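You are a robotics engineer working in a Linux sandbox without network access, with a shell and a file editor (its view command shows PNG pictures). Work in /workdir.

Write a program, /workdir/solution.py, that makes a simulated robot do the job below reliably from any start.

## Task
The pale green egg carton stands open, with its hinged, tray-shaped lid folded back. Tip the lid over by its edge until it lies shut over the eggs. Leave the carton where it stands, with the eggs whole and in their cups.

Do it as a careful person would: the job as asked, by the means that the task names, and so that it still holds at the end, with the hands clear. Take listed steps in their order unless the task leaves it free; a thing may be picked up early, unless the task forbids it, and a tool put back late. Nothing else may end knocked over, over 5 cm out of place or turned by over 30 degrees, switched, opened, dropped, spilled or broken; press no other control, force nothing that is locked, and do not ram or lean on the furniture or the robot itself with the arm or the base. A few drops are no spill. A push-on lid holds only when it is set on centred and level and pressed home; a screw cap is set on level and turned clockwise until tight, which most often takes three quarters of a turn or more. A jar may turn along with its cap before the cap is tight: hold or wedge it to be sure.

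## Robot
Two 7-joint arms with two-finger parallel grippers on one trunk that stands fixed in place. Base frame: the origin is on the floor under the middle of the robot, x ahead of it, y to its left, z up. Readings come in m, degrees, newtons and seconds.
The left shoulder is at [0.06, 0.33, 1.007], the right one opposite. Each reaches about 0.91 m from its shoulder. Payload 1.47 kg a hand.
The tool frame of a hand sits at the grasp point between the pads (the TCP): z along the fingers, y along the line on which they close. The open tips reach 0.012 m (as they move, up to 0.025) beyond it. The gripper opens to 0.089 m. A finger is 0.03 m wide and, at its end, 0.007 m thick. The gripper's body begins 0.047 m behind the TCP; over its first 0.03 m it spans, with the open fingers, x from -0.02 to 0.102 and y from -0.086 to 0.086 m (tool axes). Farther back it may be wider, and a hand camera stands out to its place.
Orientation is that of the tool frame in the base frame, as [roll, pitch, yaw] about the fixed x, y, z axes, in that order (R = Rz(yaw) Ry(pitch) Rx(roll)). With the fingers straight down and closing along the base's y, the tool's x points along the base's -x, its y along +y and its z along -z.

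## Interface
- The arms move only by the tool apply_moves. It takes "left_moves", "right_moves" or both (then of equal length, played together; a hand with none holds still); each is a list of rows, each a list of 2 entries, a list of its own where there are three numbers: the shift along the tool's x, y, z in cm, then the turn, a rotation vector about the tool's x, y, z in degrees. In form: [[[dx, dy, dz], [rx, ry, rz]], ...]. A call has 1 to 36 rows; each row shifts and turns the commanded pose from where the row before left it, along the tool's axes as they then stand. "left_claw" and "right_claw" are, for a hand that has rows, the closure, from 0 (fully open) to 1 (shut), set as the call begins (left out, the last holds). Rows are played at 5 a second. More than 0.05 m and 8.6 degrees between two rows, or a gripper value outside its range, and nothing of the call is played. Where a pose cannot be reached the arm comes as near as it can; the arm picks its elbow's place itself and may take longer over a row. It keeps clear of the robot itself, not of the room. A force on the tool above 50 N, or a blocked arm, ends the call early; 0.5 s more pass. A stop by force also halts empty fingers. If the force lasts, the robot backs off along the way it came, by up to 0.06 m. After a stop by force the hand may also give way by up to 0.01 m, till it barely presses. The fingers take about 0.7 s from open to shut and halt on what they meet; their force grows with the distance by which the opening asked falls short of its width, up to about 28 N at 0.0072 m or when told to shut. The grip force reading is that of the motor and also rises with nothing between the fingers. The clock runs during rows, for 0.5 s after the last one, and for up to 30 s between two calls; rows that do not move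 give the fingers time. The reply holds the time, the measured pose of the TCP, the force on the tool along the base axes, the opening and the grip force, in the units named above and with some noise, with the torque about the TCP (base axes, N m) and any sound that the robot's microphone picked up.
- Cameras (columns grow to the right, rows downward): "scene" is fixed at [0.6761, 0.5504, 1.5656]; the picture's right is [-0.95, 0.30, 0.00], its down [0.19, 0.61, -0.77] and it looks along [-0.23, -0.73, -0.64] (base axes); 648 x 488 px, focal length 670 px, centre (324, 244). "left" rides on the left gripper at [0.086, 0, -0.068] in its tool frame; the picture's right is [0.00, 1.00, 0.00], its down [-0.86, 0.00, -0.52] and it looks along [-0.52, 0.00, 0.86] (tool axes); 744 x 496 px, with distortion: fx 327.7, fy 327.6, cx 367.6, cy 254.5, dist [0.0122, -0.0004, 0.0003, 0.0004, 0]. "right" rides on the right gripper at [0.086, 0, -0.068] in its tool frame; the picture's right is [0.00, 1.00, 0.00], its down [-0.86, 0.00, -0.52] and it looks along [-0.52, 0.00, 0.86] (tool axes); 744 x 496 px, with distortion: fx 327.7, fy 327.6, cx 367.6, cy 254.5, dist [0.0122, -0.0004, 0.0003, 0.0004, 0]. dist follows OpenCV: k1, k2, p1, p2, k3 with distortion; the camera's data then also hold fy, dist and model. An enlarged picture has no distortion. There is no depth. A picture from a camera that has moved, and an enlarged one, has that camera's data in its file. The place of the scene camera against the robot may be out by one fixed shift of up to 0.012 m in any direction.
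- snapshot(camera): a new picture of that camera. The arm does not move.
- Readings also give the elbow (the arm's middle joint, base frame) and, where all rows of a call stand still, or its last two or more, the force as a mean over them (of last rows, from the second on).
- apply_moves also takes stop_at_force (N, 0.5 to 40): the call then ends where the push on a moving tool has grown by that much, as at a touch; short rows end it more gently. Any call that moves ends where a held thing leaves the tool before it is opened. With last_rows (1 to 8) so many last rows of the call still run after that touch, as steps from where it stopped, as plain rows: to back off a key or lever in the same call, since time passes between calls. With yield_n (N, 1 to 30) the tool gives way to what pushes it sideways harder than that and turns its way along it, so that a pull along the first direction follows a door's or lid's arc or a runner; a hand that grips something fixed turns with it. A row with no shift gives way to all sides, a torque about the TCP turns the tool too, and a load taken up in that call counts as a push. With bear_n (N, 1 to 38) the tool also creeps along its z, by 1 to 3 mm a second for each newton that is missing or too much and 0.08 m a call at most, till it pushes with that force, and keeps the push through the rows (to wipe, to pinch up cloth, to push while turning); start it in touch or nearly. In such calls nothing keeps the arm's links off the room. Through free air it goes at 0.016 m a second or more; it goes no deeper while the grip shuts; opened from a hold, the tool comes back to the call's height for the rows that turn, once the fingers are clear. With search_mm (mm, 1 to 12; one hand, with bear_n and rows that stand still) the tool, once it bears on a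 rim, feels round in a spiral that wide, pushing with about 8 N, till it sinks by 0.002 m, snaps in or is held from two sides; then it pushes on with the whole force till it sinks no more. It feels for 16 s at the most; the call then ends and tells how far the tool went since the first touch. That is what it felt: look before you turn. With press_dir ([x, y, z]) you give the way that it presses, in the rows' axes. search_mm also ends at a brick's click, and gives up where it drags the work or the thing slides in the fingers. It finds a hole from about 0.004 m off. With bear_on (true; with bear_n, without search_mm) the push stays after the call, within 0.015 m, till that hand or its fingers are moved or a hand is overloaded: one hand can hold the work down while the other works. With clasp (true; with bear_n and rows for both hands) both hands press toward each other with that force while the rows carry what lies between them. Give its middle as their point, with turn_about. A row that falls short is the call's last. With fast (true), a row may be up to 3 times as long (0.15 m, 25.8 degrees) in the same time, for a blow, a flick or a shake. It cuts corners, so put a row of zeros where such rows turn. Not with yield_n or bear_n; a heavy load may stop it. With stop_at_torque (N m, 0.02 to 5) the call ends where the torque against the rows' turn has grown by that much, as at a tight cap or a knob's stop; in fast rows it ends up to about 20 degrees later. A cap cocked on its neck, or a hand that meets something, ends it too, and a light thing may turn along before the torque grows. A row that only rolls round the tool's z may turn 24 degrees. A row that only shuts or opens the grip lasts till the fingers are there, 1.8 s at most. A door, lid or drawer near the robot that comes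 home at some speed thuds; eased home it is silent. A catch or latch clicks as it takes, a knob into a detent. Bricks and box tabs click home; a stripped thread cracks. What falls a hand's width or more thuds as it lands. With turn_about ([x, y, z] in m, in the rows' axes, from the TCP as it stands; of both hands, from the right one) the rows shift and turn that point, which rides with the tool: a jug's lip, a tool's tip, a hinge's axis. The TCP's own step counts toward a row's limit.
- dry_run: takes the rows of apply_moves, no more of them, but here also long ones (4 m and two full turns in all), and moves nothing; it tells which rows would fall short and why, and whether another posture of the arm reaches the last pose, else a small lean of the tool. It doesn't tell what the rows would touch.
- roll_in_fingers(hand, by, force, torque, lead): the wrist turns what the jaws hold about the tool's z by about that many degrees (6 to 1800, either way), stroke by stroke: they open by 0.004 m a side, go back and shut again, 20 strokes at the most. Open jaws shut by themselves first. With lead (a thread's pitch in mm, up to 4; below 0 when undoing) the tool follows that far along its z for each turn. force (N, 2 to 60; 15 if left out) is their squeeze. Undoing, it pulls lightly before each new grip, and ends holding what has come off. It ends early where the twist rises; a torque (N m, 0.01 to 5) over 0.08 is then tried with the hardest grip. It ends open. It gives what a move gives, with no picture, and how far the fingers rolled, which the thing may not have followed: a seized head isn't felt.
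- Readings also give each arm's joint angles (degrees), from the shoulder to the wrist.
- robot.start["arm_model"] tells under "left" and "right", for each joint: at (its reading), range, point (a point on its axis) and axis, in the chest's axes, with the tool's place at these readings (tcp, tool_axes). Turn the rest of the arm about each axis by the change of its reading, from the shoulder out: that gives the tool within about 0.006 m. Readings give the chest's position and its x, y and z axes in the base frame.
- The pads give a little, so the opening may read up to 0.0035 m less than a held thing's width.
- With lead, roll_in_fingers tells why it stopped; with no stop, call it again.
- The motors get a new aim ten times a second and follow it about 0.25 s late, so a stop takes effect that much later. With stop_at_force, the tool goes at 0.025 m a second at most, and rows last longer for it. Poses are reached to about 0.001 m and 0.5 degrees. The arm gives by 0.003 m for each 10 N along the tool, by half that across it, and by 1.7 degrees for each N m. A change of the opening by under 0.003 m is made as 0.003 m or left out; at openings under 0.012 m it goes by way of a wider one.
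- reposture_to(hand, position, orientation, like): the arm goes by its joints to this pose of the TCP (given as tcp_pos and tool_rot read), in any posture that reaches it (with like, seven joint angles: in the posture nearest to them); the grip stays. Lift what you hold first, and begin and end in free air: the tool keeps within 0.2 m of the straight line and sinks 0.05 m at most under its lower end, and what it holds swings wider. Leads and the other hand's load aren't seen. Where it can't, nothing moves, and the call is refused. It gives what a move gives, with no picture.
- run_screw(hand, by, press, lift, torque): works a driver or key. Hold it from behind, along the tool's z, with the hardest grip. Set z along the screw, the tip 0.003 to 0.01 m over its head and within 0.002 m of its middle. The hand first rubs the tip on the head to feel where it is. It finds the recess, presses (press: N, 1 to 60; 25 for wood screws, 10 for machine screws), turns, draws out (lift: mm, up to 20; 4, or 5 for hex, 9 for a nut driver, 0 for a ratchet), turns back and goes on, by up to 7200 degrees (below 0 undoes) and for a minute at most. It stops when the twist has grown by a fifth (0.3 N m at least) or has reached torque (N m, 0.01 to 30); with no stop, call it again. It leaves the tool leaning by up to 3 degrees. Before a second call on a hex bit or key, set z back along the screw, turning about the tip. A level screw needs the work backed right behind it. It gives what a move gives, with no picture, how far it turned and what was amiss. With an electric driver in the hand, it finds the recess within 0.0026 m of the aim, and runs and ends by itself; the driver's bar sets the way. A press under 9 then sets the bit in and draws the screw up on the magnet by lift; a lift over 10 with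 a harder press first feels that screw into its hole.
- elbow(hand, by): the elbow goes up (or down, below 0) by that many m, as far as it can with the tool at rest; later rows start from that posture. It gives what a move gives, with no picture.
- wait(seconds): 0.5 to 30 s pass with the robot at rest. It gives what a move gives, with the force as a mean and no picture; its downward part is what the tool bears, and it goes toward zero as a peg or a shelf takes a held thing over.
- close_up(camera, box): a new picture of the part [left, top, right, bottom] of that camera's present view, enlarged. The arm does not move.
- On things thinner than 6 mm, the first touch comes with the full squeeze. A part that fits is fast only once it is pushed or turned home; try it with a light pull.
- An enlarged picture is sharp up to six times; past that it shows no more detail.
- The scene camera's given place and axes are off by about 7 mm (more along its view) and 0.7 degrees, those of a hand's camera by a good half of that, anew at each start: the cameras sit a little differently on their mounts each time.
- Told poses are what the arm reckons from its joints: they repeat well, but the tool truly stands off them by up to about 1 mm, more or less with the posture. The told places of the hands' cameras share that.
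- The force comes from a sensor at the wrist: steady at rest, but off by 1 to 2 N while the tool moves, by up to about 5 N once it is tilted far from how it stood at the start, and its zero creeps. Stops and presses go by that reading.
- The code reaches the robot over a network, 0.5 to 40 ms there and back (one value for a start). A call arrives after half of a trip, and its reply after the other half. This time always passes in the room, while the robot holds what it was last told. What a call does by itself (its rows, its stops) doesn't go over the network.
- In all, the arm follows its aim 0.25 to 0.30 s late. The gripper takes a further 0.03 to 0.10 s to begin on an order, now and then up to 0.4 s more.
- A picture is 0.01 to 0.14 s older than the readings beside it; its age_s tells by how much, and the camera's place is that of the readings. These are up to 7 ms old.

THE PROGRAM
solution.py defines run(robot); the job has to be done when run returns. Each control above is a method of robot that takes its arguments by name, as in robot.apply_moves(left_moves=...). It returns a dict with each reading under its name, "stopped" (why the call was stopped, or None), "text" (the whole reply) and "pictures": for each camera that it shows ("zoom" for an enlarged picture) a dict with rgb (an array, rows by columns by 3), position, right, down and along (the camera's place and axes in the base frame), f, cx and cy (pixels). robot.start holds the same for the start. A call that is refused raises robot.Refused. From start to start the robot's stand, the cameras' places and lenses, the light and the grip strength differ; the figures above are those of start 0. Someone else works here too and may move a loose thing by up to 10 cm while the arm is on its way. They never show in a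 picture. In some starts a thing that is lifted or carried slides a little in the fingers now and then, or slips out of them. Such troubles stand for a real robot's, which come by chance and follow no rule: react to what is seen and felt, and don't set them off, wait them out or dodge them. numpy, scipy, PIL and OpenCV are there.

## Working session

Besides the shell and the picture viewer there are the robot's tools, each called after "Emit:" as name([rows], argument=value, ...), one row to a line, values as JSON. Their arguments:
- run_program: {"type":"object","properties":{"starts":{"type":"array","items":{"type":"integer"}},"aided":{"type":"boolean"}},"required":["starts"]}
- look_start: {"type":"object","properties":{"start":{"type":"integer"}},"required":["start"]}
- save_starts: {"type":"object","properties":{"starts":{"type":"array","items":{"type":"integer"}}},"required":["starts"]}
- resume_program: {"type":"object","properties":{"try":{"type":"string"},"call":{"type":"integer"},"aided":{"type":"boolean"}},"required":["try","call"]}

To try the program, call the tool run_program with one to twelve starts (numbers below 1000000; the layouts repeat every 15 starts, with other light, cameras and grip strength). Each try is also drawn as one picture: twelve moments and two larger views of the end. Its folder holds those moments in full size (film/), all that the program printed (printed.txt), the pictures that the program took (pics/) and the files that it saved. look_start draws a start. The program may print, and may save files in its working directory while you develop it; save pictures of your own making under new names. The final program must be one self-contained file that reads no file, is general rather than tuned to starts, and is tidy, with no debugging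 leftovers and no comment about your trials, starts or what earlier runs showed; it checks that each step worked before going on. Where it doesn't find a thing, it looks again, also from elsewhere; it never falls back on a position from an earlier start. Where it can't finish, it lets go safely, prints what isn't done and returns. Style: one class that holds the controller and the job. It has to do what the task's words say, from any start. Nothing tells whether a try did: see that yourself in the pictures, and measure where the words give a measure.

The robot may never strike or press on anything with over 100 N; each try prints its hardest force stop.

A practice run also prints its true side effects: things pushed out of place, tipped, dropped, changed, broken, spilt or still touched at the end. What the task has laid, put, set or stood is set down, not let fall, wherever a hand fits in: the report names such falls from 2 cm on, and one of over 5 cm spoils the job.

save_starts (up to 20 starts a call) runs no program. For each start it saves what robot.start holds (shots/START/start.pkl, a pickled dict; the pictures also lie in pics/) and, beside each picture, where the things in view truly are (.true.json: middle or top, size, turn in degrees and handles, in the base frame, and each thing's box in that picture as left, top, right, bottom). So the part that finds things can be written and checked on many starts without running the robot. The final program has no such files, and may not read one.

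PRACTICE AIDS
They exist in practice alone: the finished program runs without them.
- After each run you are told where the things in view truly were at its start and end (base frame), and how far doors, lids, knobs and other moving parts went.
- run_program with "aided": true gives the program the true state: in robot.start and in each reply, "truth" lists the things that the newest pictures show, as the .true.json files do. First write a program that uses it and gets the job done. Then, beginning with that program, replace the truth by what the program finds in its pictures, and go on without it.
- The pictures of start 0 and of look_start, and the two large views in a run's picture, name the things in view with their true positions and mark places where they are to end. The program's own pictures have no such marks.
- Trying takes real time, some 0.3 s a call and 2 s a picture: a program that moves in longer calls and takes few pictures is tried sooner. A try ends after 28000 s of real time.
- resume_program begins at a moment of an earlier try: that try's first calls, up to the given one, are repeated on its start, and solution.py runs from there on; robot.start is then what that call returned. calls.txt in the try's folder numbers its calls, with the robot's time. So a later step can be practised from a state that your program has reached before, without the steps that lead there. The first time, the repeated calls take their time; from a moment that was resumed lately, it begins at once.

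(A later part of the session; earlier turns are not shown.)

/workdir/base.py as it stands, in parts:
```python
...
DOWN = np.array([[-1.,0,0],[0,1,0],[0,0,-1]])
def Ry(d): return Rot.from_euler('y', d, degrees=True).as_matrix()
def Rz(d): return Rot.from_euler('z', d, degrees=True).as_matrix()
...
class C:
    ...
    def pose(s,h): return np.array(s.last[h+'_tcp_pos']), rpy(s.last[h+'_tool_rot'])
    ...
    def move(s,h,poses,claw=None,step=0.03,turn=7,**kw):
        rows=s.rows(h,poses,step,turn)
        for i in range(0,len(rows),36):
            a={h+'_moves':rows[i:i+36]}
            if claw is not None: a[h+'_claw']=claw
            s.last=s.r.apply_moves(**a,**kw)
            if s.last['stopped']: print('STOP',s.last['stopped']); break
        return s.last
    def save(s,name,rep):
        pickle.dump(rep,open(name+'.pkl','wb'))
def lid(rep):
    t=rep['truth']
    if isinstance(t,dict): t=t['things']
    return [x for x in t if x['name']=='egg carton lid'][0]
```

Emit:
run_program(starts=[13], aided=true)

```text
start 13: the program ran to its end; ended at 17 s after 12 calls; force stops 0; side effects: none; picture: runs/002_start13/film.png
truly, at the start (base frame, m): egg carton lid middle [0.509, 0.0, 0.951], turned to 150.0 degrees (shut 0.0, open 150.0); egg middle [0.595, 0.05, 0.944], turned -120.0 degrees; egg middle [0.645, 0.05, 0.944], turned -170.0 degrees; egg carton middle [0.62, 0.0, 0.927], turned 90.0 degrees; egg middle [0.645, 0.0, 0.944], turned 140.0 degrees; egg middle [0.645, -0.051, 0.944], turned 90.0 degrees
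truly, at the end (base frame, m): egg carton lid middle [0.509, 0.0, 0.951], turned to 150.0 degrees (shut 0.0, open 150.0); egg middle [0.595, 0.05, 0.944], turned -120.0 degrees; egg carton middle [0.62, 0.0, 0.927], turned 90.0 degrees; egg middle [0.645, 0.0, 0.944], turned 140.0 degrees; egg middle [0.645, -0.051, 0.944], turned 90.0 degrees; egg middle [0.645, 0.05, 0.944], turned -170.0 degrees; top drawer middle [0.741, 0.1, 0.776], slid to 0.0 (shut 0.0, open 0.63); turner middle [0.745, 0.23, 0.92], turned -84.0 degrees; glass mixing bowl middle [0.78, -0.2, 0.948], turned -90.0 degrees
truly, parts that move: egg carton lid turns from 0 (shut) to 150 (open) degrees: 150 at the start, 150 to 150 on the way, 150 at the end; toaster browning dial turns from 0 (shut) to 250 (open) degrees: 100 at the start, 100 to 100 on the way, 100 at the end; top drawer slides from 0 (shut) to 630 (open) mm: 0 at the start, 0 to 0 on the way, 0 at the end; toaster cancel button slides from 0 (shut) to 2 (open) mm: -0 at the start, -0 to -0 on the way, -0 at the end; range oven dial turns from 0 (shut) to 260 (open) degrees: 0 at the start, 0 to 0 on the way, 0 at the end
: 0, 'foot_top_z': [0.916, 0.972]}, {'name': 'egg', 'centre': [0.645, 0.05, 0.944], 'size': [0.043, 0.043, 0.056], 'yaw': -170.0, 'tilt': 0, 'foot_top_z': [0.916, 0.972]}, {'name': 'egg carton', 'centre': [0.62, 0.0, 0.927], 'size': [0.156, 0.106, 0.034], 'yaw': 90.0, 'tilt': 0, 'foot_top_z': [0.91, 0.944]}, {'name': 'egg', 'centre': [0.645, 0.0, 0.944], 'size': [0.043, 0.043, 0.056], 'yaw': 140.0, 'tilt': 0, 'foot_top_z': [0.916, 0.972]}, {'name': 'egg', 'centre': [0.645, -0.051, 0.944], 'size': [0.043, 0.043, 0.056], 'yaw': 90.0, 'tilt': 0, 'foot_top_z': [0.916, 0.972]}]
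time: 6.1
left_tcp_pos: [0.565, 0.0007, 1.1442]
left_tool_rot: [-179.6, 0.8, -179.8]
left_ft_force: [-0.5, -0.1, -0.1]
left_ft_torque: [0.01, -0.07, 0.01]
left_grip_width: 0.0889
left_grasp_force: 0.0
left_joint angles: [24.3, 46.8, 42.8, 21.1, -33.8, 115.6, -139.7]
left_elbow: [0.2639, 0.199, 1.1798]
right_tcp_pos: [0.33, -0.2998, 1.2503]
right_tool_rot: [-180.0, 0.0, 180.0]
right_ft_force: [0.0, 0.0, -0.2]
right_ft_torque: [0.01, -0.02, 0.0]
right_grip_width: 0.0889
right_grasp_force: 0.0
right_joint angles: [42.9, -30.6, -19.6, 94.0, -10.8, 114.8, -158.7]
right_elbow: [-0.0059, -0.4149, 1.2841]
left joints allow a turn about the tool's z of: [0.0, 0.0]
chest position: [-0.0, -0.0001, 1.007]
chest axes: [[1.0, 0.0, 0.0], [0.0, 1.0, 0.0], [0.0, 0.0, 1.0]]
[]
time: 12.2
left_tcp_pos: [0.5268, 0.1149, 1.0739]
left_tool_rot: [-178.9, -0.9, 115.0]
left_ft_force: [0.4, -0.1, 0.0]
left_ft_torque: [0.01, 0.05, 0.01]
left_grip_width: 0.0885
left_grasp_force: 0.0
left_joint angles: [-14.7, 85.7, 138.2, 82.1, -90.6, 139.1, -175.4]
left_elbow: [0.3489, 0.37, 1.068]
left hand out of reach, approached as far as the arm can: row 1 (row 1: joint 7 at its end (1 is at the shoulder); short by 0.008 m and 5.0 degrees)
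right_tcp_pos: [0.3301, -0.2999, 1.2502]
right_tool_rot: [-180.0, 0.0, 180.0]
right_ft_force: [0.1, -0.1, 0.1]
right_ft_torque: [0.02, 0.01, 0.01]
right_grip_width: 0.0889
right_grasp_force: 0.1
right_joint angles: [42.9, -30.6, -19.6, 94.0, -10.8, 114.8, -158.7]
right_elbow: [-0.0059, -0.4149, 1.2841]
left joints allow a turn about the tool's z of: [0.0, -350.0]
chest position: [0.0001, -0.0002, 1.007]
chest axes: [[1.0, 0.0, -0.0001], [0.0, 1.0, 0.0001], [0.0001, -0.0001, 1.0]]
2.49 times; it has an f, cx and cy of its own dict_keys(['stopped', 'text', '2.49 times; it has an f, cx and cy of its own', 'truth', 'pictures'])
taken dict_keys(['stopped', 'text', 'taken', 'truth', 'pictures'])
```

```bash
cd /workdir; ls -R runs/002_start13; cat runs/002_start13/calls.txt | cut -c1-250; grep -v "^left\|^right\|^chest" runs/002_start13/printed.txt | cut -c1-300
```

```text
runs/002_start13:
calls.txt
film
film.png
pics
printed.txt
s.pkl
solution.py
v0.pkl
v1.pkl
v2.pkl
v3.pkl
v3z.pkl
v4.pkl
v4z.pkl

runs/002_start13/film:
00_0s.png
01_0s.png
02_6s.png
03_6s.png
04_11s.png
05_11s.png
06_17s.png
07_17s.png
08_17s.png
09_17s.png
10_17s.png
11_17s.png

runs/002_start13/pics:
000_left.json
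000_left.png
000_right.json
000_right.png
000_scene.json
000_scene.png
009_zoom.json
009_zoom.png
014_zoom.json
014_zoom.png
015_scene.json
015_scene.png
1 1.8 s apply_moves
2 6.1 s apply_moves
3 7.3 s apply_moves
4 8.7 s apply_moves
5 11.4 s apply_moves
6 12.2 s apply_moves
7 12.2 s close_up
8 13.6 s apply_moves
9 16.1 s apply_moves
10 17.3 s apply_moves
11 17.3 s close_up
12 17.4 s snapshot
[{'name': 'egg carton lid', 'centre': [0.509, 0.0, 0.951], 'handles': [[0.47, 0.0, 0.995]], 'moves': 'turns', 'axis': [0.0, -1.0, 0.0], 'pivot': [0.567, 0.0, 0.945], 'now': 150.0, 'shut_open': [0.0, 150.0]}, {'name': 'egg', 'centre': [0.595, 0.05, 0.944], 'size': [0.043, 0.043, 0.056], 'yaw': -120.0
time: 6.1
[]
time: 12.2
2.49 times; it has an f, cx and cy of its own dict_keys(['stopped', 'text', '2.49 times; it has an f, cx and cy of its own', 'truth', 'pictures'])
taken dict_keys(['stopped', 'text', 'taken', 'truth', 'pictures'])
```

View /workdir/runs/002_start13/film.png

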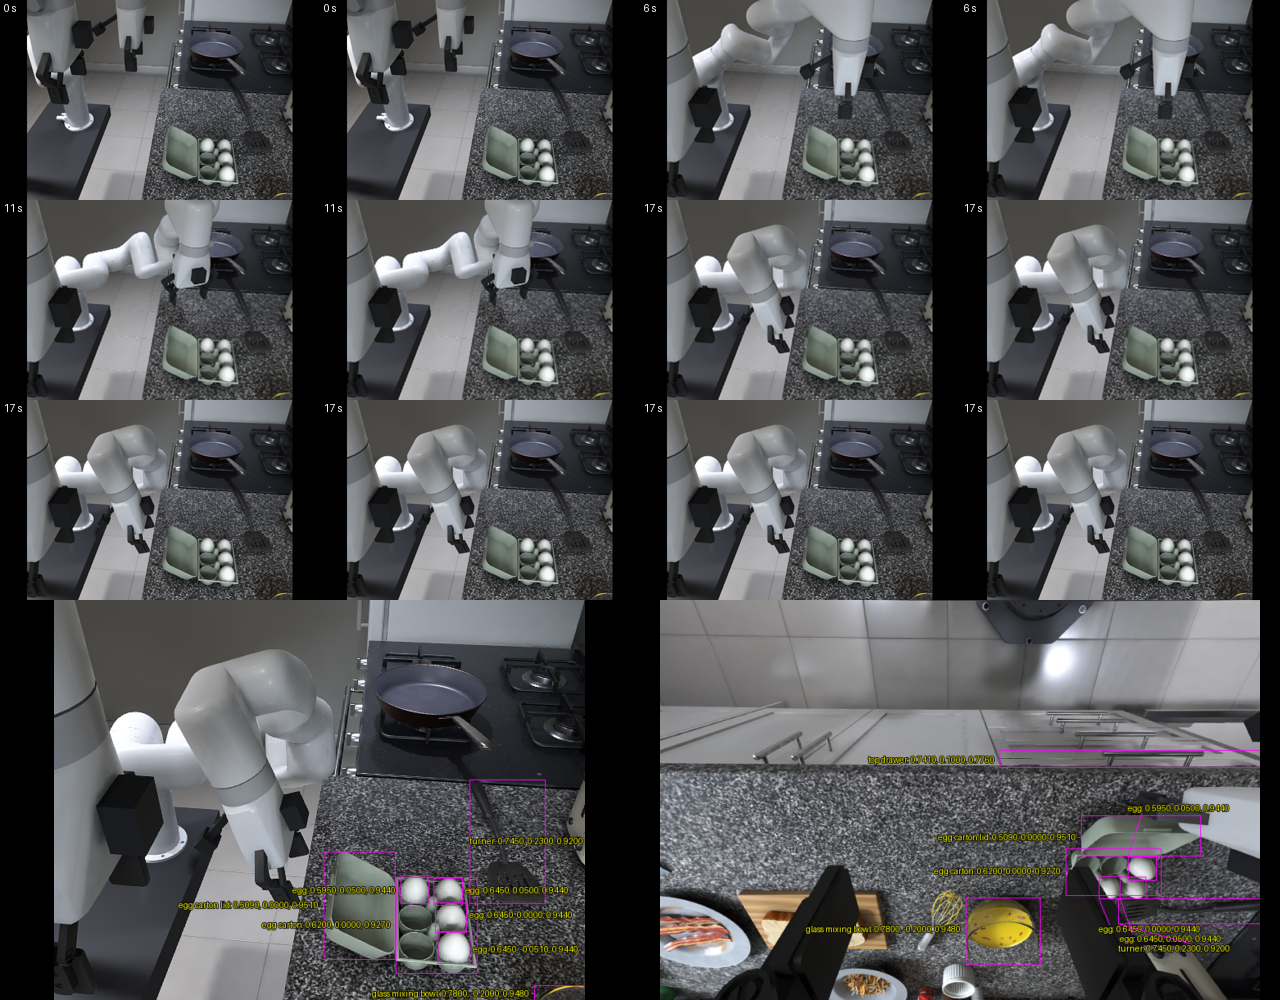

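View /workdir/runs/002_start13/pics/014_zoom.png

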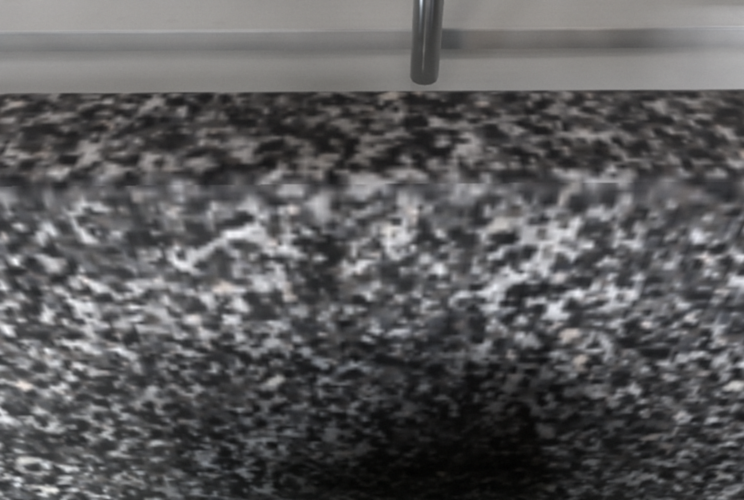

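View /workdir/runs/002_start13/pics/009_zoom.png

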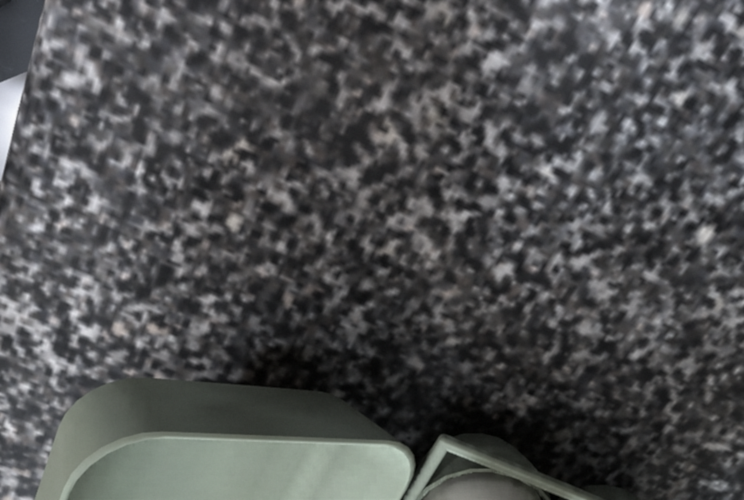

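```bash
cd /workdir; cat > kin.py <<'EOF'
import numpy as np, pickle
from scipy.spatial.transform import Rotation as Rot
from scipy.optimize import least_squares
from base import *
S=pickle.load(open('shots/0/start.pkl','rb'))
class Arm:
    def __init__(s,h):
        m=S['arm_model'][h]; s.at=np.array(m['at']); s.rng=np.array(m['range']); s.pt=np.array(m['point'])+[0,0,1.007]; s.ax=np.array(m['axis']); s.ax/=np.linalg.norm(s.ax,axis=1)[:,None]
        s.tcp=np.array(m['tcp'])+[0,0,1.007]; s.R=np.array(m['tool_axes']).T
    def fk(s,q,full=False):
        R=np.eye(3); t=np.zeros(3); pts=[]
        Rs=Rot.from_rotvec(s.ax*np.radians(q-s.at)[:,None]).as_matrix()
        for i in range(7):
            pts.append(R@s.pt[i]+t)
            t=R@(s.pt[i]-Rs[i]@s.pt[i])+t; R=R@Rs[i]
        if full: return R@s.tcp+t,R@s.R,pts
        return R@s.tcp+t,R@s.R
    def ik(s,p,Q,q0):
        def f(q):
            a,B=s.fk(q); return np.r_[(a-p)*1000,np.degrees(Rot.from_matrix(B@Q.T).as_rotvec())*3,(q-q0)*0.01]
        r=least_squares(f,np.clip(q0,s.rng[:,0]+1,s.rng[:,1]-1),bounds=(s.rng[:,0],s.rng[:,1]))
        return r.x,np.linalg.norm(r.fun[:3]),np.linalg.norm(r.fun[3:6])/3
    def path(s,poses,q=None):
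        q=s.at.copy() if q is None else q
        p,R=s.fk(q); out=[]
        for a,B in poses:
            rv=Rot.from_matrix(R.T@B).as_rotvec()
            for t in np.linspace(0,1,6)[1:]:
                q,e,er=s.ik(p+(np.array(a)-p)*t,R@Rot.from_rotvec(rv*t).as_matrix(),q)
            p,R=np.array(a),B; out.append((q,e,er))
        return out
EOF
python3 -c "
from kin import *
np.set_printoptions(precision=1,suppress=True,linewidth=200)
for h in ['left','right']:
  A=Arm(h)
  print(A.fk(np.array([24.3, 46.8, 42.8, 21.1, -33.8, 115.6, -139.7])) [0].round(4).tolist())
  for pitch in [0,20,45,60]:
    for yaw in [0]:
      P=[([0.42,0.05,1.1],Ry(-pitch)@DOWN),([0.5,0.05,0.98],Ry(-pitch)@DOWN),([0.62,0.05,1.06],Ry(-pitch)@DOWN),([0.72,0.05,1.0],Ry(-pitch)@DOWN),([0.8,0.05,1.0],Ry(-pitch)@DOWN)]
      print(h,pitch)
      for q,e,er in A.path(P): print('  ',q,round(e,1),round(er,1))
"
```

```text
[0.5655, 0.0016, 1.1444]
left 0
   [  62.1   -4.4  -23.    99.6   -1.7   84.4 -140.7] 0.0 0.0
   [  56.8   10.4  -26.3  103.2    5.    67.5 -151.1] 0.0 0.0
   [  39.8   36.7  -25.    52.8   14.7   93.1 -159.9] 0.0 0.0
   [  23.1   59.3   -0.3   22.9    0.3   92.3 -157.1] 10.9 5.5
   [  20.8   62.    -0.3   22.9    0.3   78.9 -159.3] 33.5 16.2
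left 20
   [  61.7  -16.9  -14.9  116.8  -20.5   66.8 -127. ] 0.0 0.0
   [  58.2   -1.4  -21.8  121.8  -17.5   44.5 -132.8] 0.0 0.0
   [  49.6   16.5  -23.6   88.4   -3.2   58.7 -150.9] 0.0 0.0
   [  38.4   38.   -20.7   66.6    5.4   58.8 -158.2] 0.0 0.0
   [  24.6   63.    -8.6   22.9    0.3   72.1 -158.1] 7.7 3.6
left 45
   [  55.4  -26.    -4.   133.9  -47.9   51.  -104.3] 0.0 0.0
   [ 48.2  -7.  -10.2 134.8 -65.2  29.8 -89.9] 0.0 0.0
   [  44.     5.1  -14.1  111.8  -43.    29.7 -118. ] 0.0 0.0
   [  36.2   25.2  -13.4   95.9  -35.6   21.9 -125. ] 0.0 0.0
   [  27.9   40.1   -7.3   73.1  -26.8   27.6 -136.4] 0.0 0.0
left 60
   [ 50.9 -28.4   2.3 141.2 -68.3  47.1 -85.7] 0.0 0.0
   [ 44.2  -6.9  -3.  138.1 -95.6  35.2 -59.9] 0.0 0.0
   [ 38.6   3.7  -8.7 116.3 -81.8  25.6 -82.5] 0.0 0.0
   [ 33.5  24.4 -11.4  98.1 -85.6  17.4 -78.4] 0.0 0.0
   [ 25.5  38.1  -6.3  79.4 -71.5  16.5 -95.2] 0.0 0.0
[0.5656, -0.0016, 1.1445]
right 0
   [  59.2   10.   -14.5   83.1    2.5   87.1 -135.2] 0.0 0.0
   [  53.6   22.1  -15.9   86.8    6.2   72.  -143.1] 0.0 0.0
   [  34.2   53.1   -0.2   22.9    0.2  100.5 -145.9] 7.0 3.5
   [  29.9   60.9    0.2   22.9   -0.1   84.3 -150. ] 24.1 11.9
   [  27.1   63.7    0.2   22.9   -0.2   71.4 -152.8] 47.7 22.0
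right 20
   [  61.6   -1.6   -8.4  101.6  -17.4   68.6 -122.1] 0.0 0.0
   [  56.4   11.1  -12.1  106.4  -15.4   49.3 -126.5] 0.0 0.0
   [  46.4   28.9  -12.4   69.    -6.3   66.5 -141.9] 0.0 0.0
   [  35.5   61.7  -10.8   23.2   -0.8   78.3 -148.2] 0.2 0.1
   [  31.7   65.1  -10.2   22.9   -0.2   64.4 -151.2] 23.6 10.2
right 45
   [ 58.1  -9.4   1.5 118.3 -47.5  55.3 -97.8] 0.0 0.0
   [ 52.6   5.8  -4.2 119.8 -59.8  37.3 -87.4] 0.0 0.0
   [  44.4   16.4   -5.    96.1  -43.6   39.  -112.1] 0.0 0.0
   [  37.7   35.3   -5.1   78.6  -39.6   33.7 -118.4] 0.0 0.0
   [  31.8   54.7   -0.9   47.1  -31.9   42.4 -131.6] 0.0 0.0
right 60
   [ 54.9 -10.8   7.7 125.  -67.7  54.7 -80.1] 0.0 0.0
   [ 49.6   6.1   2.5 123.6 -86.4  43.4 -62.5] 0.0 0.0
   [ 41.9  14.4  -1.1 102.8 -75.3  35.7 -84.2] 0.0 0.0
   [ 36.6  33.3  -3.5  85.1 -76.4  28.5 -85.2] 0.0 0.0
   [  30.    48.7    0.9   62.3  -66.3   29.2 -100.8] 0.0 0.0
```

```bash
cd /workdir; cat >> base.py <<'EOF'
def proj(cam,P):
    d=np.atleast_2d(P)-cam['position']
    z=d@cam['along']; x=d@cam['right']/z; y=d@cam['down']/z
    if 'dist' in cam:
        k1,k2,p1,p2,k3=cam['dist']; r=x*x+y*y; g=1+k1*r+k2*r*r+k3*r**3
        x,y=x*g+2*p1*x*y+p2*(r+2*x*x),y*g+p1*(r+2*y*y)+2*p2*x*y
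    return np.c_[cam['cx']+cam['f']*x,cam['cy']+cam.get('fy',cam['f'])*y]
def shot(c,cam,name,H=None):
    r=c.r.snapshot(camera=cam); p=r['pictures'][cam]; c.save(name,p)
    if H is not None:
        P=np.array([[x,y,z] for x,z in[(-0.11,0.055),(-0.11,0),(0.11,0.02),(0.11,-0.035)] for y in(-0.08,0.08)])+H
        u=proj(p,P); h,w=p['rgb'].shape[:2]
        box=[int(max(0,u[:,0].min())),int(max(0,u[:,1].min())),int(min(w,u[:,0].max())),int(min(h,u[:,1].max()))]
        r=c.r.close_up(camera=cam,box=box); c.save(name+'z',r['pictures']['zoom'])
EOF
cat > exp1.py <<'EOF'
def run(robot):
    c=C(robot)
    L=lid(robot.start); H=np.array(L['pivot'])
    c.move('right',[([0.30,-0.3,1.25],DOWN)])
    shot(c,'scene','s0',H)
    r=c.move('left',[(H+[-0.03,0,0.15],DOWN)])
    shot(c,'left','v0',H)
    r=c.move('left',[(H+[-0.1,0,0.13],Ry(-20)@DOWN)],claw=1.0)
    shot(c,'left','v1',H)
    r=c.move('left',[(H+[-0.16,0,0.08],Ry(-40)@DOWN)],claw=0.0)
    shot(c,'left','v2',H)
    r=c.move('left',[(H+[-0.16,0,0.02],Ry(-45)@DOWN)],claw=1.0)
    shot(c,'left','v3',H)
    shot(c,'scene','s1',H+[-0.1,0,0.03])
    r=c.move('left',[(H+[-0.16,0,0.1],Ry(-45)@DOWN),([0.35,0.3,1.2],DOWN)],claw=0.0)
    r=c.move('right',[(H+[-0.06,-0.2,0.16],Rz(60)@Ry(-20)@DOWN),(H+[-0.06,-0.15,0.06],Rz(80)@Ry(-40)@DOWN)],claw=0.0)
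    print(r['text'])
    shot(c,'right','v4',H)
EOF
cat base.py exp1.py > solution.py
```

```text
(no output)
```

Emit:
run_program(starts=[13], aided=true)

```text
start 13: the program ran to its end; ended at 15 s after 21 calls; force stops 0; side effects: none; picture: runs/003_start13/film.png
truly, at the start (base frame, m): egg carton lid middle [0.509, 0.0, 0.951], turned to 150.0 degrees (shut 0.0, open 150.0); egg middle [0.595, 0.05, 0.944], turned -120.0 degrees; egg middle [0.645, 0.05, 0.944], turned -170.0 degrees; egg carton middle [0.62, 0.0, 0.927], turned 90.0 degrees; egg middle [0.645, 0.0, 0.944], turned 140.0 degrees; egg middle [0.645, -0.051, 0.944], turned 90.0 degrees
truly, at the end (base frame, m): egg carton lid middle [0.509, 0.0, 0.951], turned to 150.0 degrees (shut 0.0, open 150.0); egg middle [0.645, -0.051, 0.944], turned 90.0 degrees; egg carton middle [0.62, 0.0, 0.927], turned 90.0 degrees; egg middle [0.645, 0.0, 0.944], turned 140.0 degrees; egg middle [0.595, 0.05, 0.944], turned -120.0 degrees; glass mixing bowl middle [0.78, -0.2, 0.948], turned -90.0 degrees; egg middle [0.645, 0.05, 0.944], turned -170.0 degrees; bacon bit middle [0.8, -0.151, 0.947], turned -22.0 degrees; bacon bit middle [0.814, -0.174, 0.947], turned -10.0 degrees; bacon bit middle [0.816, -0.193, 0.947], turned -80.0 degrees; bacon bit middle [0.829, -0.165, 0.947], turned -45.0 degrees; bacon bit middle [0.839, -0.192, 0.947], turned 5.0 degrees; whisk middle [0.8, -0.349, 0.93], turned 159.0 degrees; range oven dial middle [0.472, 0.485, 0.853], turned to 0.0 degrees (shut 0.0, open 260.0)
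truly, parts that move: egg carton lid turns from 0 (shut) to 150 (open) degrees: 150 at the start, 150 to 150 on the way, 150 at the end; top drawer slides from 0 (shut) to 630 (open) mm: 0 at the start, 0 to 0 on the way, 0 at the end; toaster browning dial turns from 0 (shut) to 250 (open) degrees: 100 at the start, 100 to 100 on the way, 100 at the end; toaster cancel button slides from 0 (shut) to 2 (open) mm: -0 at the start, -0 to -0 on the way, -0 at the end; range oven dial turns from 0 (shut) to 260 (open) degrees: 0 at the start, 0 to 0 on the way, 0 at the end
time: 14.8
left_tcp_pos: [0.3481, 0.2997, 1.1993]
left_tool_rot: [-180.0, 0.2, -179.9]
left_ft_force: [0.3, 0.0, 0.3]
left_ft_torque: [-0.02, 0.05, 0.0]
left_grip_width: 0.0885
left_grasp_force: 0.1
left_joint angles: [67.5, -40.8, -31.8, 104.3, -21.7, 110.4, -145.5]
left_elbow: [0.0249, 0.4861, 1.2579]
right_tcp_pos: [0.5068, -0.1869, 1.0792]
right_tool_rot: [178.9, 25.0, -115.4]
right_ft_force: [0.0, -0.1, -0.1]
right_ft_torque: [0.0, -0.02, 0.0]
right_grip_width: 0.0889
right_grasp_force: 0.0
right_joint angles: [147.0, -107.1, -29.0, 111.7, -87.7, 127.3, -175.3]
right_elbow: [0.32, -0.469, 0.9649]
right hand out of reach, approached as far as the arm can: row 12 (row 12: joint 7 at its end (1 is at the shoulder); short by 0.017 m and 4.0 degrees)
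right joints allow a turn about the tool's z of: [350.0, 0.0]
chest position: [-0.0, -0.0001, 1.007]
chest axes: [[1.0, 0.0001, 0.0], [-0.0001, 1.0, 0.0], [0.0, 0.0, 1.0]]
```

```bash
cd /workdir; cat > mont.py <<'EOF'
import sys,pickle,cv2,numpy as np
def mont(ims,out,cols=2,w=744,h=500):
    L=[]
    for im in ims:
        s=min(w/im.shape[1],h/im.shape[0]); a=cv2.resize(im,None,fx=s,fy=s,interpolation=cv2.INTER_AREA if s<1 else cv2.INTER_CUBIC)
        b=np.zeros((h,w,3),np.uint8); b[:a.shape[0],:a.shape[1]]=a[:h,:w]; L.append(b)
    while len(L)%cols: L.append(L[0]*0)
    cv2.imwrite(out,np.vstack([np.hstack(L[i:i+cols]) for i in range(0,len(L),cols)]))
if __name__=='__main__':
    ims=[pickle.load(open(f,'rb'))['rgb'][:,:,::-1] if f.endswith('pkl') else cv2.imread(f) for f in sys.argv[4:]]
    w=int(sys.argv[3]); mont(ims,sys.argv[1],int(sys.argv[2]),w,w*2//3)
EOF
cd runs/003_start13; python3 ../../mont.py ../../view/a.jpg 2 744 v0.pkl v1z.pkl v2.pkl v3.pkl s1z.pkl v4z.pkl
```

```text
(no output)
```

View /workdir/view/a.jpg

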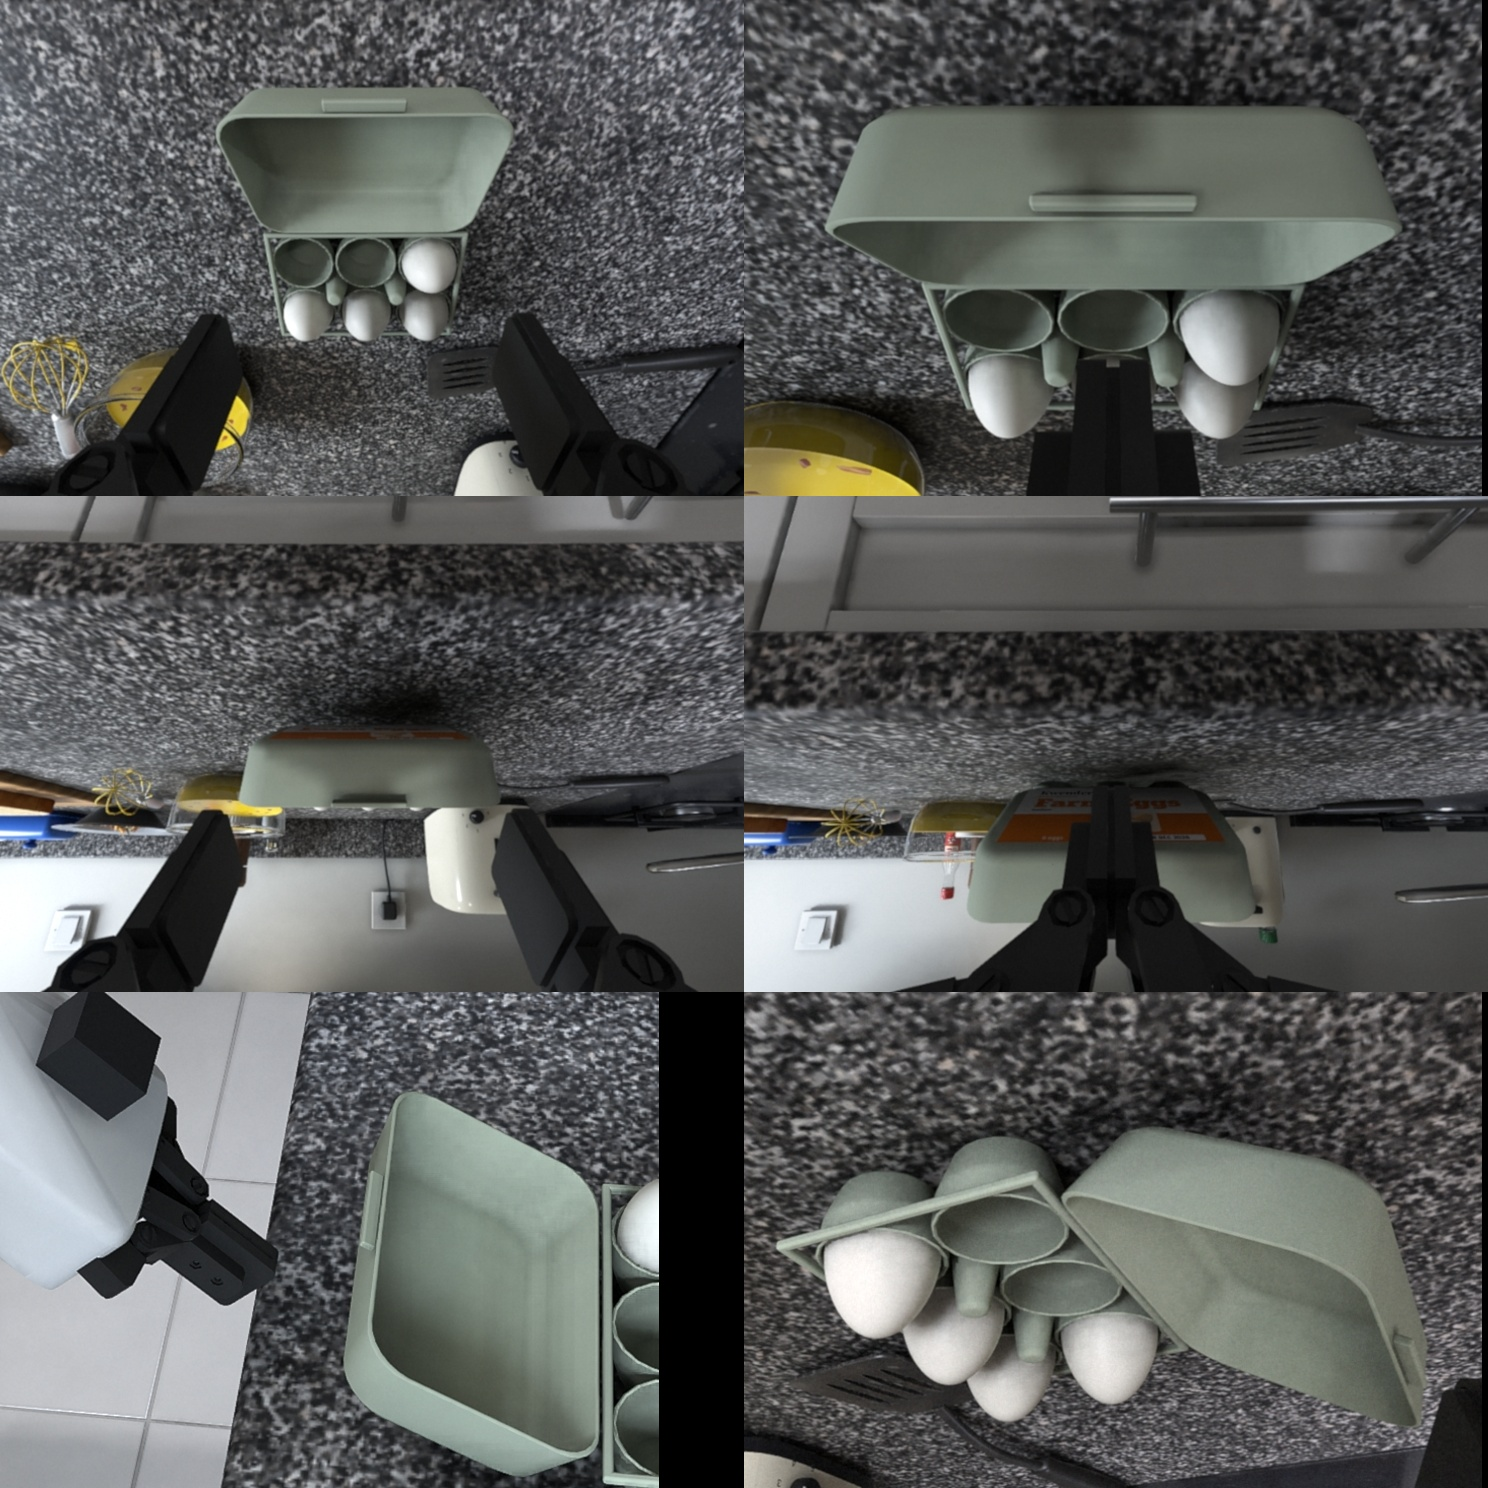

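```bash
cd /workdir; cat > wire.py <<'EOF'
import numpy as np, cv2, pickle
from base import proj
def rrect(u0,u1,hb,r,n=8):
    P=[]
    for cu,cb,a0 in[(u1-r,hb-r,0),(u0+r,hb-r,90),(u0+r,-hb+r,180),(u1-r,-hb+r,270)]:
        for a in np.radians(np.linspace(a0,a0+90,n)): P.append([cu+r*np.cos(a),cb+r*np.sin(a)])
    return np.array(P+[P[0]])
def model(H,th,hl=0.042,ins=0.007,r=0.016):
    t=np.radians(th); u=np.array([np.cos(t),0,np.sin(t)]); w=np.array([-np.sin(t),0,np.cos(t)]); b=np.array([0,1,0])
    L=lambda P,h:H+P[:,:1]*u+P[:,1:2]*b+h*w
    out=[L(rrect(0,0.106,0.078,r),0),L(rrect(ins,0.106-ins,0.078-ins,r),hl)]
    for h in(0.003,0.007): out.append(L(rrect(0.105,0.113,0.02,0.0001,2),h))
    P=rrect(0,0.106,0.078,0.0001,2); out.append(H+np.c_[P,np.full(len(P),-0.001)])
    return out
def draw(cam,curves,s=2):
    im=cv2.resize(cam['rgb'][:,:,::-1],None,fx=s,fy=s,interpolation=cv2.INTER_CUBIC)
    for c in curves:
        cv2.polylines(im,[np.int32(((proj(cam,c)+0.0)*s)*16)],False,(0,0,255),1,cv2.LINE_AA,4)
    return im
if __name__=='__main__':
    from mont import mont
    H=np.array([0.567,0,0.945])
    mont([draw(pickle.load(open(f'runs/003_start13/{n}.pkl','rb')),model(H,150)) for n in['v0z','v1z','v2z','v4z']],'view/a.jpg',2,900,640)
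EOF
python3 wire.py
```

```text
(no output)
```

View /workdir/view/a.jpg

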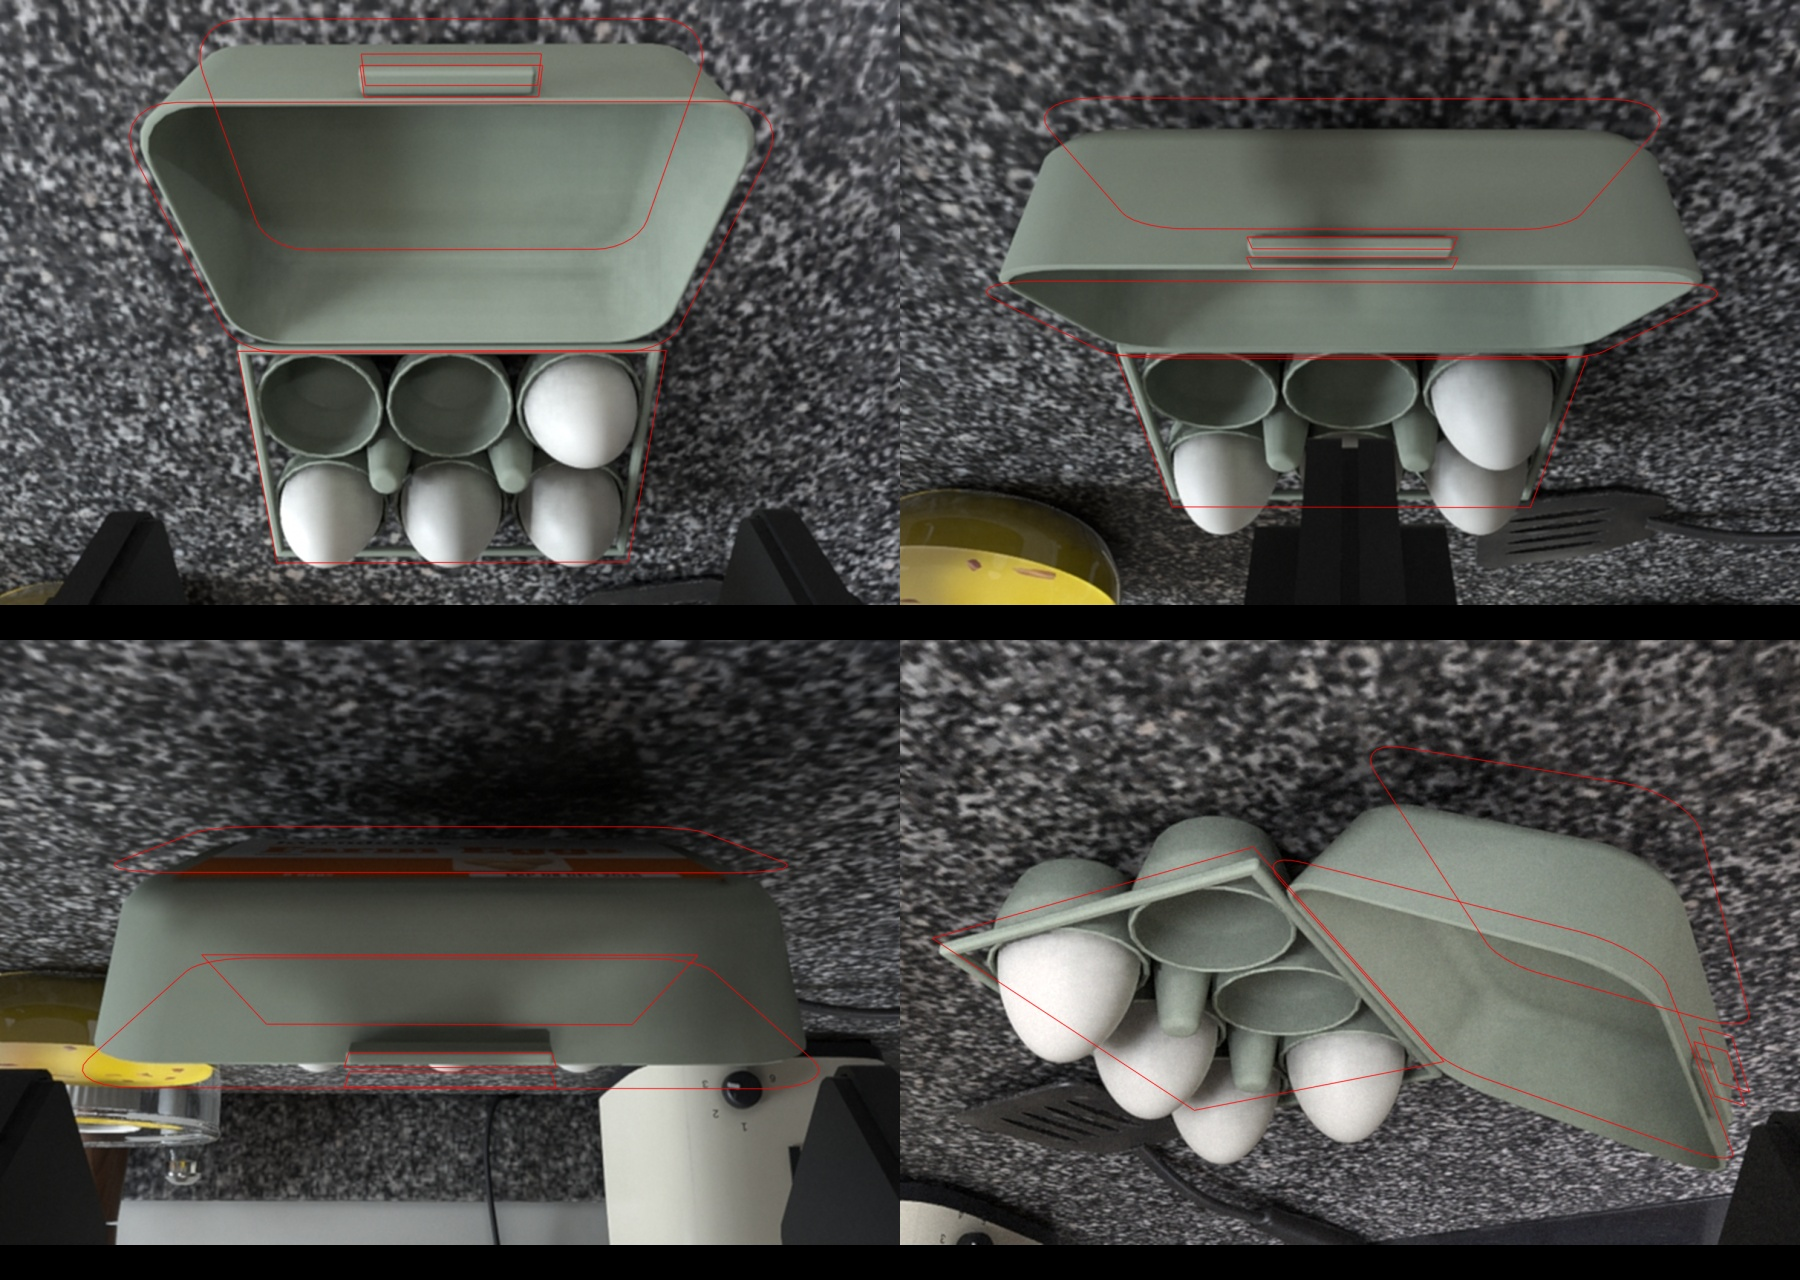

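```bash
cd /workdir; cat >> base.py <<'EOF'
def lidpt(H,th,u,w):
    t=np.radians(th); return H+np.array([u*np.cos(t)-w*np.sin(t),0,u*np.sin(t)+w*np.cos(t)])
def nailpose(P,pitch,nail=(-0.015,0,0.024)):
    R=Ry(-pitch)@DOWN; return (P-R@np.array(nail),R)
def state(c,tag,snap=False):
    r=c.r.snapshot(camera='scene') if snap else c.last
    t=r['truth']; L=[x for x in t if x['name']=='egg carton lid']
    print(tag,'t',c.last['time'],'lid',[(x['now'],x['pivot']) for x in L],'F',c.last['left_ft_force'],c.last['left_ft_torque'],[l for l in c.last['text'].split('\n') if 'sound' in l or 'reach' in l or 'hear' in l])
EOF
cat > exp1.py <<'EOF'
def run(robot):
    c=C(robot)
    L=lid(robot.start); H=np.array(L['pivot'])
    c.move('right',[([0.30,-0.3,1.25],DOWN)])
    c.move('left',[nailpose(lidpt(H,150,0.16,0.0),50),nailpose(lidpt(H,150,0.125,0.022),50)],claw=1.0)
    state(c,'pre')
    c.move('left',[nailpose(lidpt(H,150,0.105,0.022),50)],step=0.005); state(c,'in')
    robot.close_up(camera='scene',box=[280,280,540,470])
    for th in range(150,50,-10):
        c.move('left',[nailpose(lidpt(H,th,0.106,0.009),np.clip(th-100,5,50))],step=0.005); state(c,th)
        robot.close_up(camera='scene',box=[280,230,540,470])
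    c.last=robot.wait(seconds=2); state(c,'w')
    p,R=c.pose('left'); c.move('left',[(p+[-0.08,0,0.05],R)]); state(c,'end',True)
EOF
cat base.py exp1.py > solution.py
```

```text
(no output)
```

Emit:
run_program(starts=[13], aided=true)

```text
start 13: the program ran to its end; ended at 25 s after 27 calls; force stops 0; side effects: none; picture: runs/004_start13/film.png
truly, at the start (base frame, m): egg carton lid middle [0.509, 0.0, 0.951], turned to 150.0 degrees (shut 0.0, open 150.0); egg middle [0.595, 0.05, 0.944], turned -120.0 degrees; egg middle [0.645, 0.05, 0.944], turned -170.0 degrees; egg carton middle [0.62, 0.0, 0.927], turned 90.0 degrees; egg middle [0.645, 0.0, 0.944], turned 140.0 degrees; egg middle [0.645, -0.051, 0.944], turned 90.0 degrees
truly, at the end (base frame, m): egg carton lid middle [0.559, 0.0, 1.003], turned to 73.0 degrees (shut 0.0, open 150.0); egg middle [0.595, 0.051, 0.946], turned -118.0 degrees; egg middle [0.645, 0.0, 0.945], turned 139.0 degrees; egg carton middle [0.62, 0.0, 0.927], turned 90.0 degrees; egg middle [0.645, -0.05, 0.945], turned 91.0 degrees; egg middle [0.645, 0.051, 0.945], turned -172.0 degrees; glass mixing bowl middle [0.78, -0.2, 0.948], turned -90.0 degrees; turner middle [0.745, 0.23, 0.92], turned -84.0 degrees; bacon bit middle [0.814, -0.231, 0.947], turned -114.0 degrees; top drawer middle [0.741, 0.1, 0.776], slid to 0.0 (shut 0.0, open 0.63); toaster browning dial middle [0.867, 0.185, 0.948], turned to 100.0 degrees (shut 0.0, open 250.0)
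truly, parts that move: egg carton lid turns from 0 (shut) to 150 (open) degrees: 150 at the start, 60.6 to 150 on the way, 73 at the end; top drawer slides from 0 (shut) to 630 (open) mm: 0 at the start, 0 to 0 on the way, 0 at the end; toaster browning dial turns from 0 (shut) to 250 (open) degrees: 100 at the start, 100 to 100 on the way, 100 at the end; toaster cancel button slides from 0 (shut) to 2 (open) mm: -0 at the start, -0 to -0 on the way, -0 at the end; toaster lever slides from 0 (shut) to 76 (open) mm: -0 at the start, -0 to -0 on the way, -0 at the end
pre t 4.5 lid [(150.0, [0.567, 0.0, 0.945])] F [2.3, 0.4, 0.0] [-0.06, 0.27, -0.06] []
in t 5.9 lid [(150.0, [0.567, 0.0, 0.945])] F [2.3, 0.3, 0.1] [-0.04, 0.27, -0.04] []
150 t 7.1 lid [(150.0, [0.567, 0.0, 0.945])] F [1.9, 0.1, -0.3] [-0.02, 0.18, 0.0] []
140 t 8.7 lid [(141.6, [0.567, 0.0, 0.945])] F [1.6, 0.6, 0.1] [-0.09, 0.25, -0.07] []
130 t 10.3 lid [(132.1, [0.567, 0.0, 0.945])] F [1.2, 0.1, -0.1] [-0.04, 0.19, -0.01] []
120 t 12.0 lid [(121.4, [0.567, 0.0, 0.945])] F [1.1, 0.1, 0.4] [-0.02, 0.19, -0.01] []
110 t 13.7 lid [(111.3, [0.567, 0.0, 0.945])] F [0.7, 0.1, 0.4] [-0.01, 0.12, -0.01] []
100 t 15.3 lid [(101.9, [0.567, 0.0, 0.945])] F [0.5, 0.1, 0.2] [-0.03, 0.09, -0.01] []
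90 t 16.8 lid [(91.9, [0.567, 0.0, 0.945])] F [0.7, 0.1, 0.2] [-0.02, 0.11, -0.01] []
80 t 18.2 lid [(82.0, [0.567, 0.0, 0.945])] F [0.3, 0.1, 0.3] [-0.02, 0.04, -0.01] []
70 t 19.6 lid [(72.3, [0.567, 0.0, 0.945])] F [0.2, -0.1, 4.0] [0.0, 0.1, -0.01] []
60 t 21.0 lid [(61.1, [0.567, 0.0, 0.945])] F [2.1, -0.6, 10.5] [-0.06, 0.16, -0.02] []
w t 23.5 lid [(60.6, [0.566, 0.0, 0.945])] F [2.2, -0.4, 10.5] [-0.05, 0.17, -0.01] []
end t 24.9 lid [(73.0, [0.567, 0.0, 0.945])] F [0.4, -0.1, 0.0] [0.01, 0.05, 0.01] []
```

```bash
cd /workdir/runs/004_start13; python3 ../../mont.py ../../view/a.jpg 4 450 pics/*zoom.png pics/0[1-9]*scene.png
```

```text
(no output)
```

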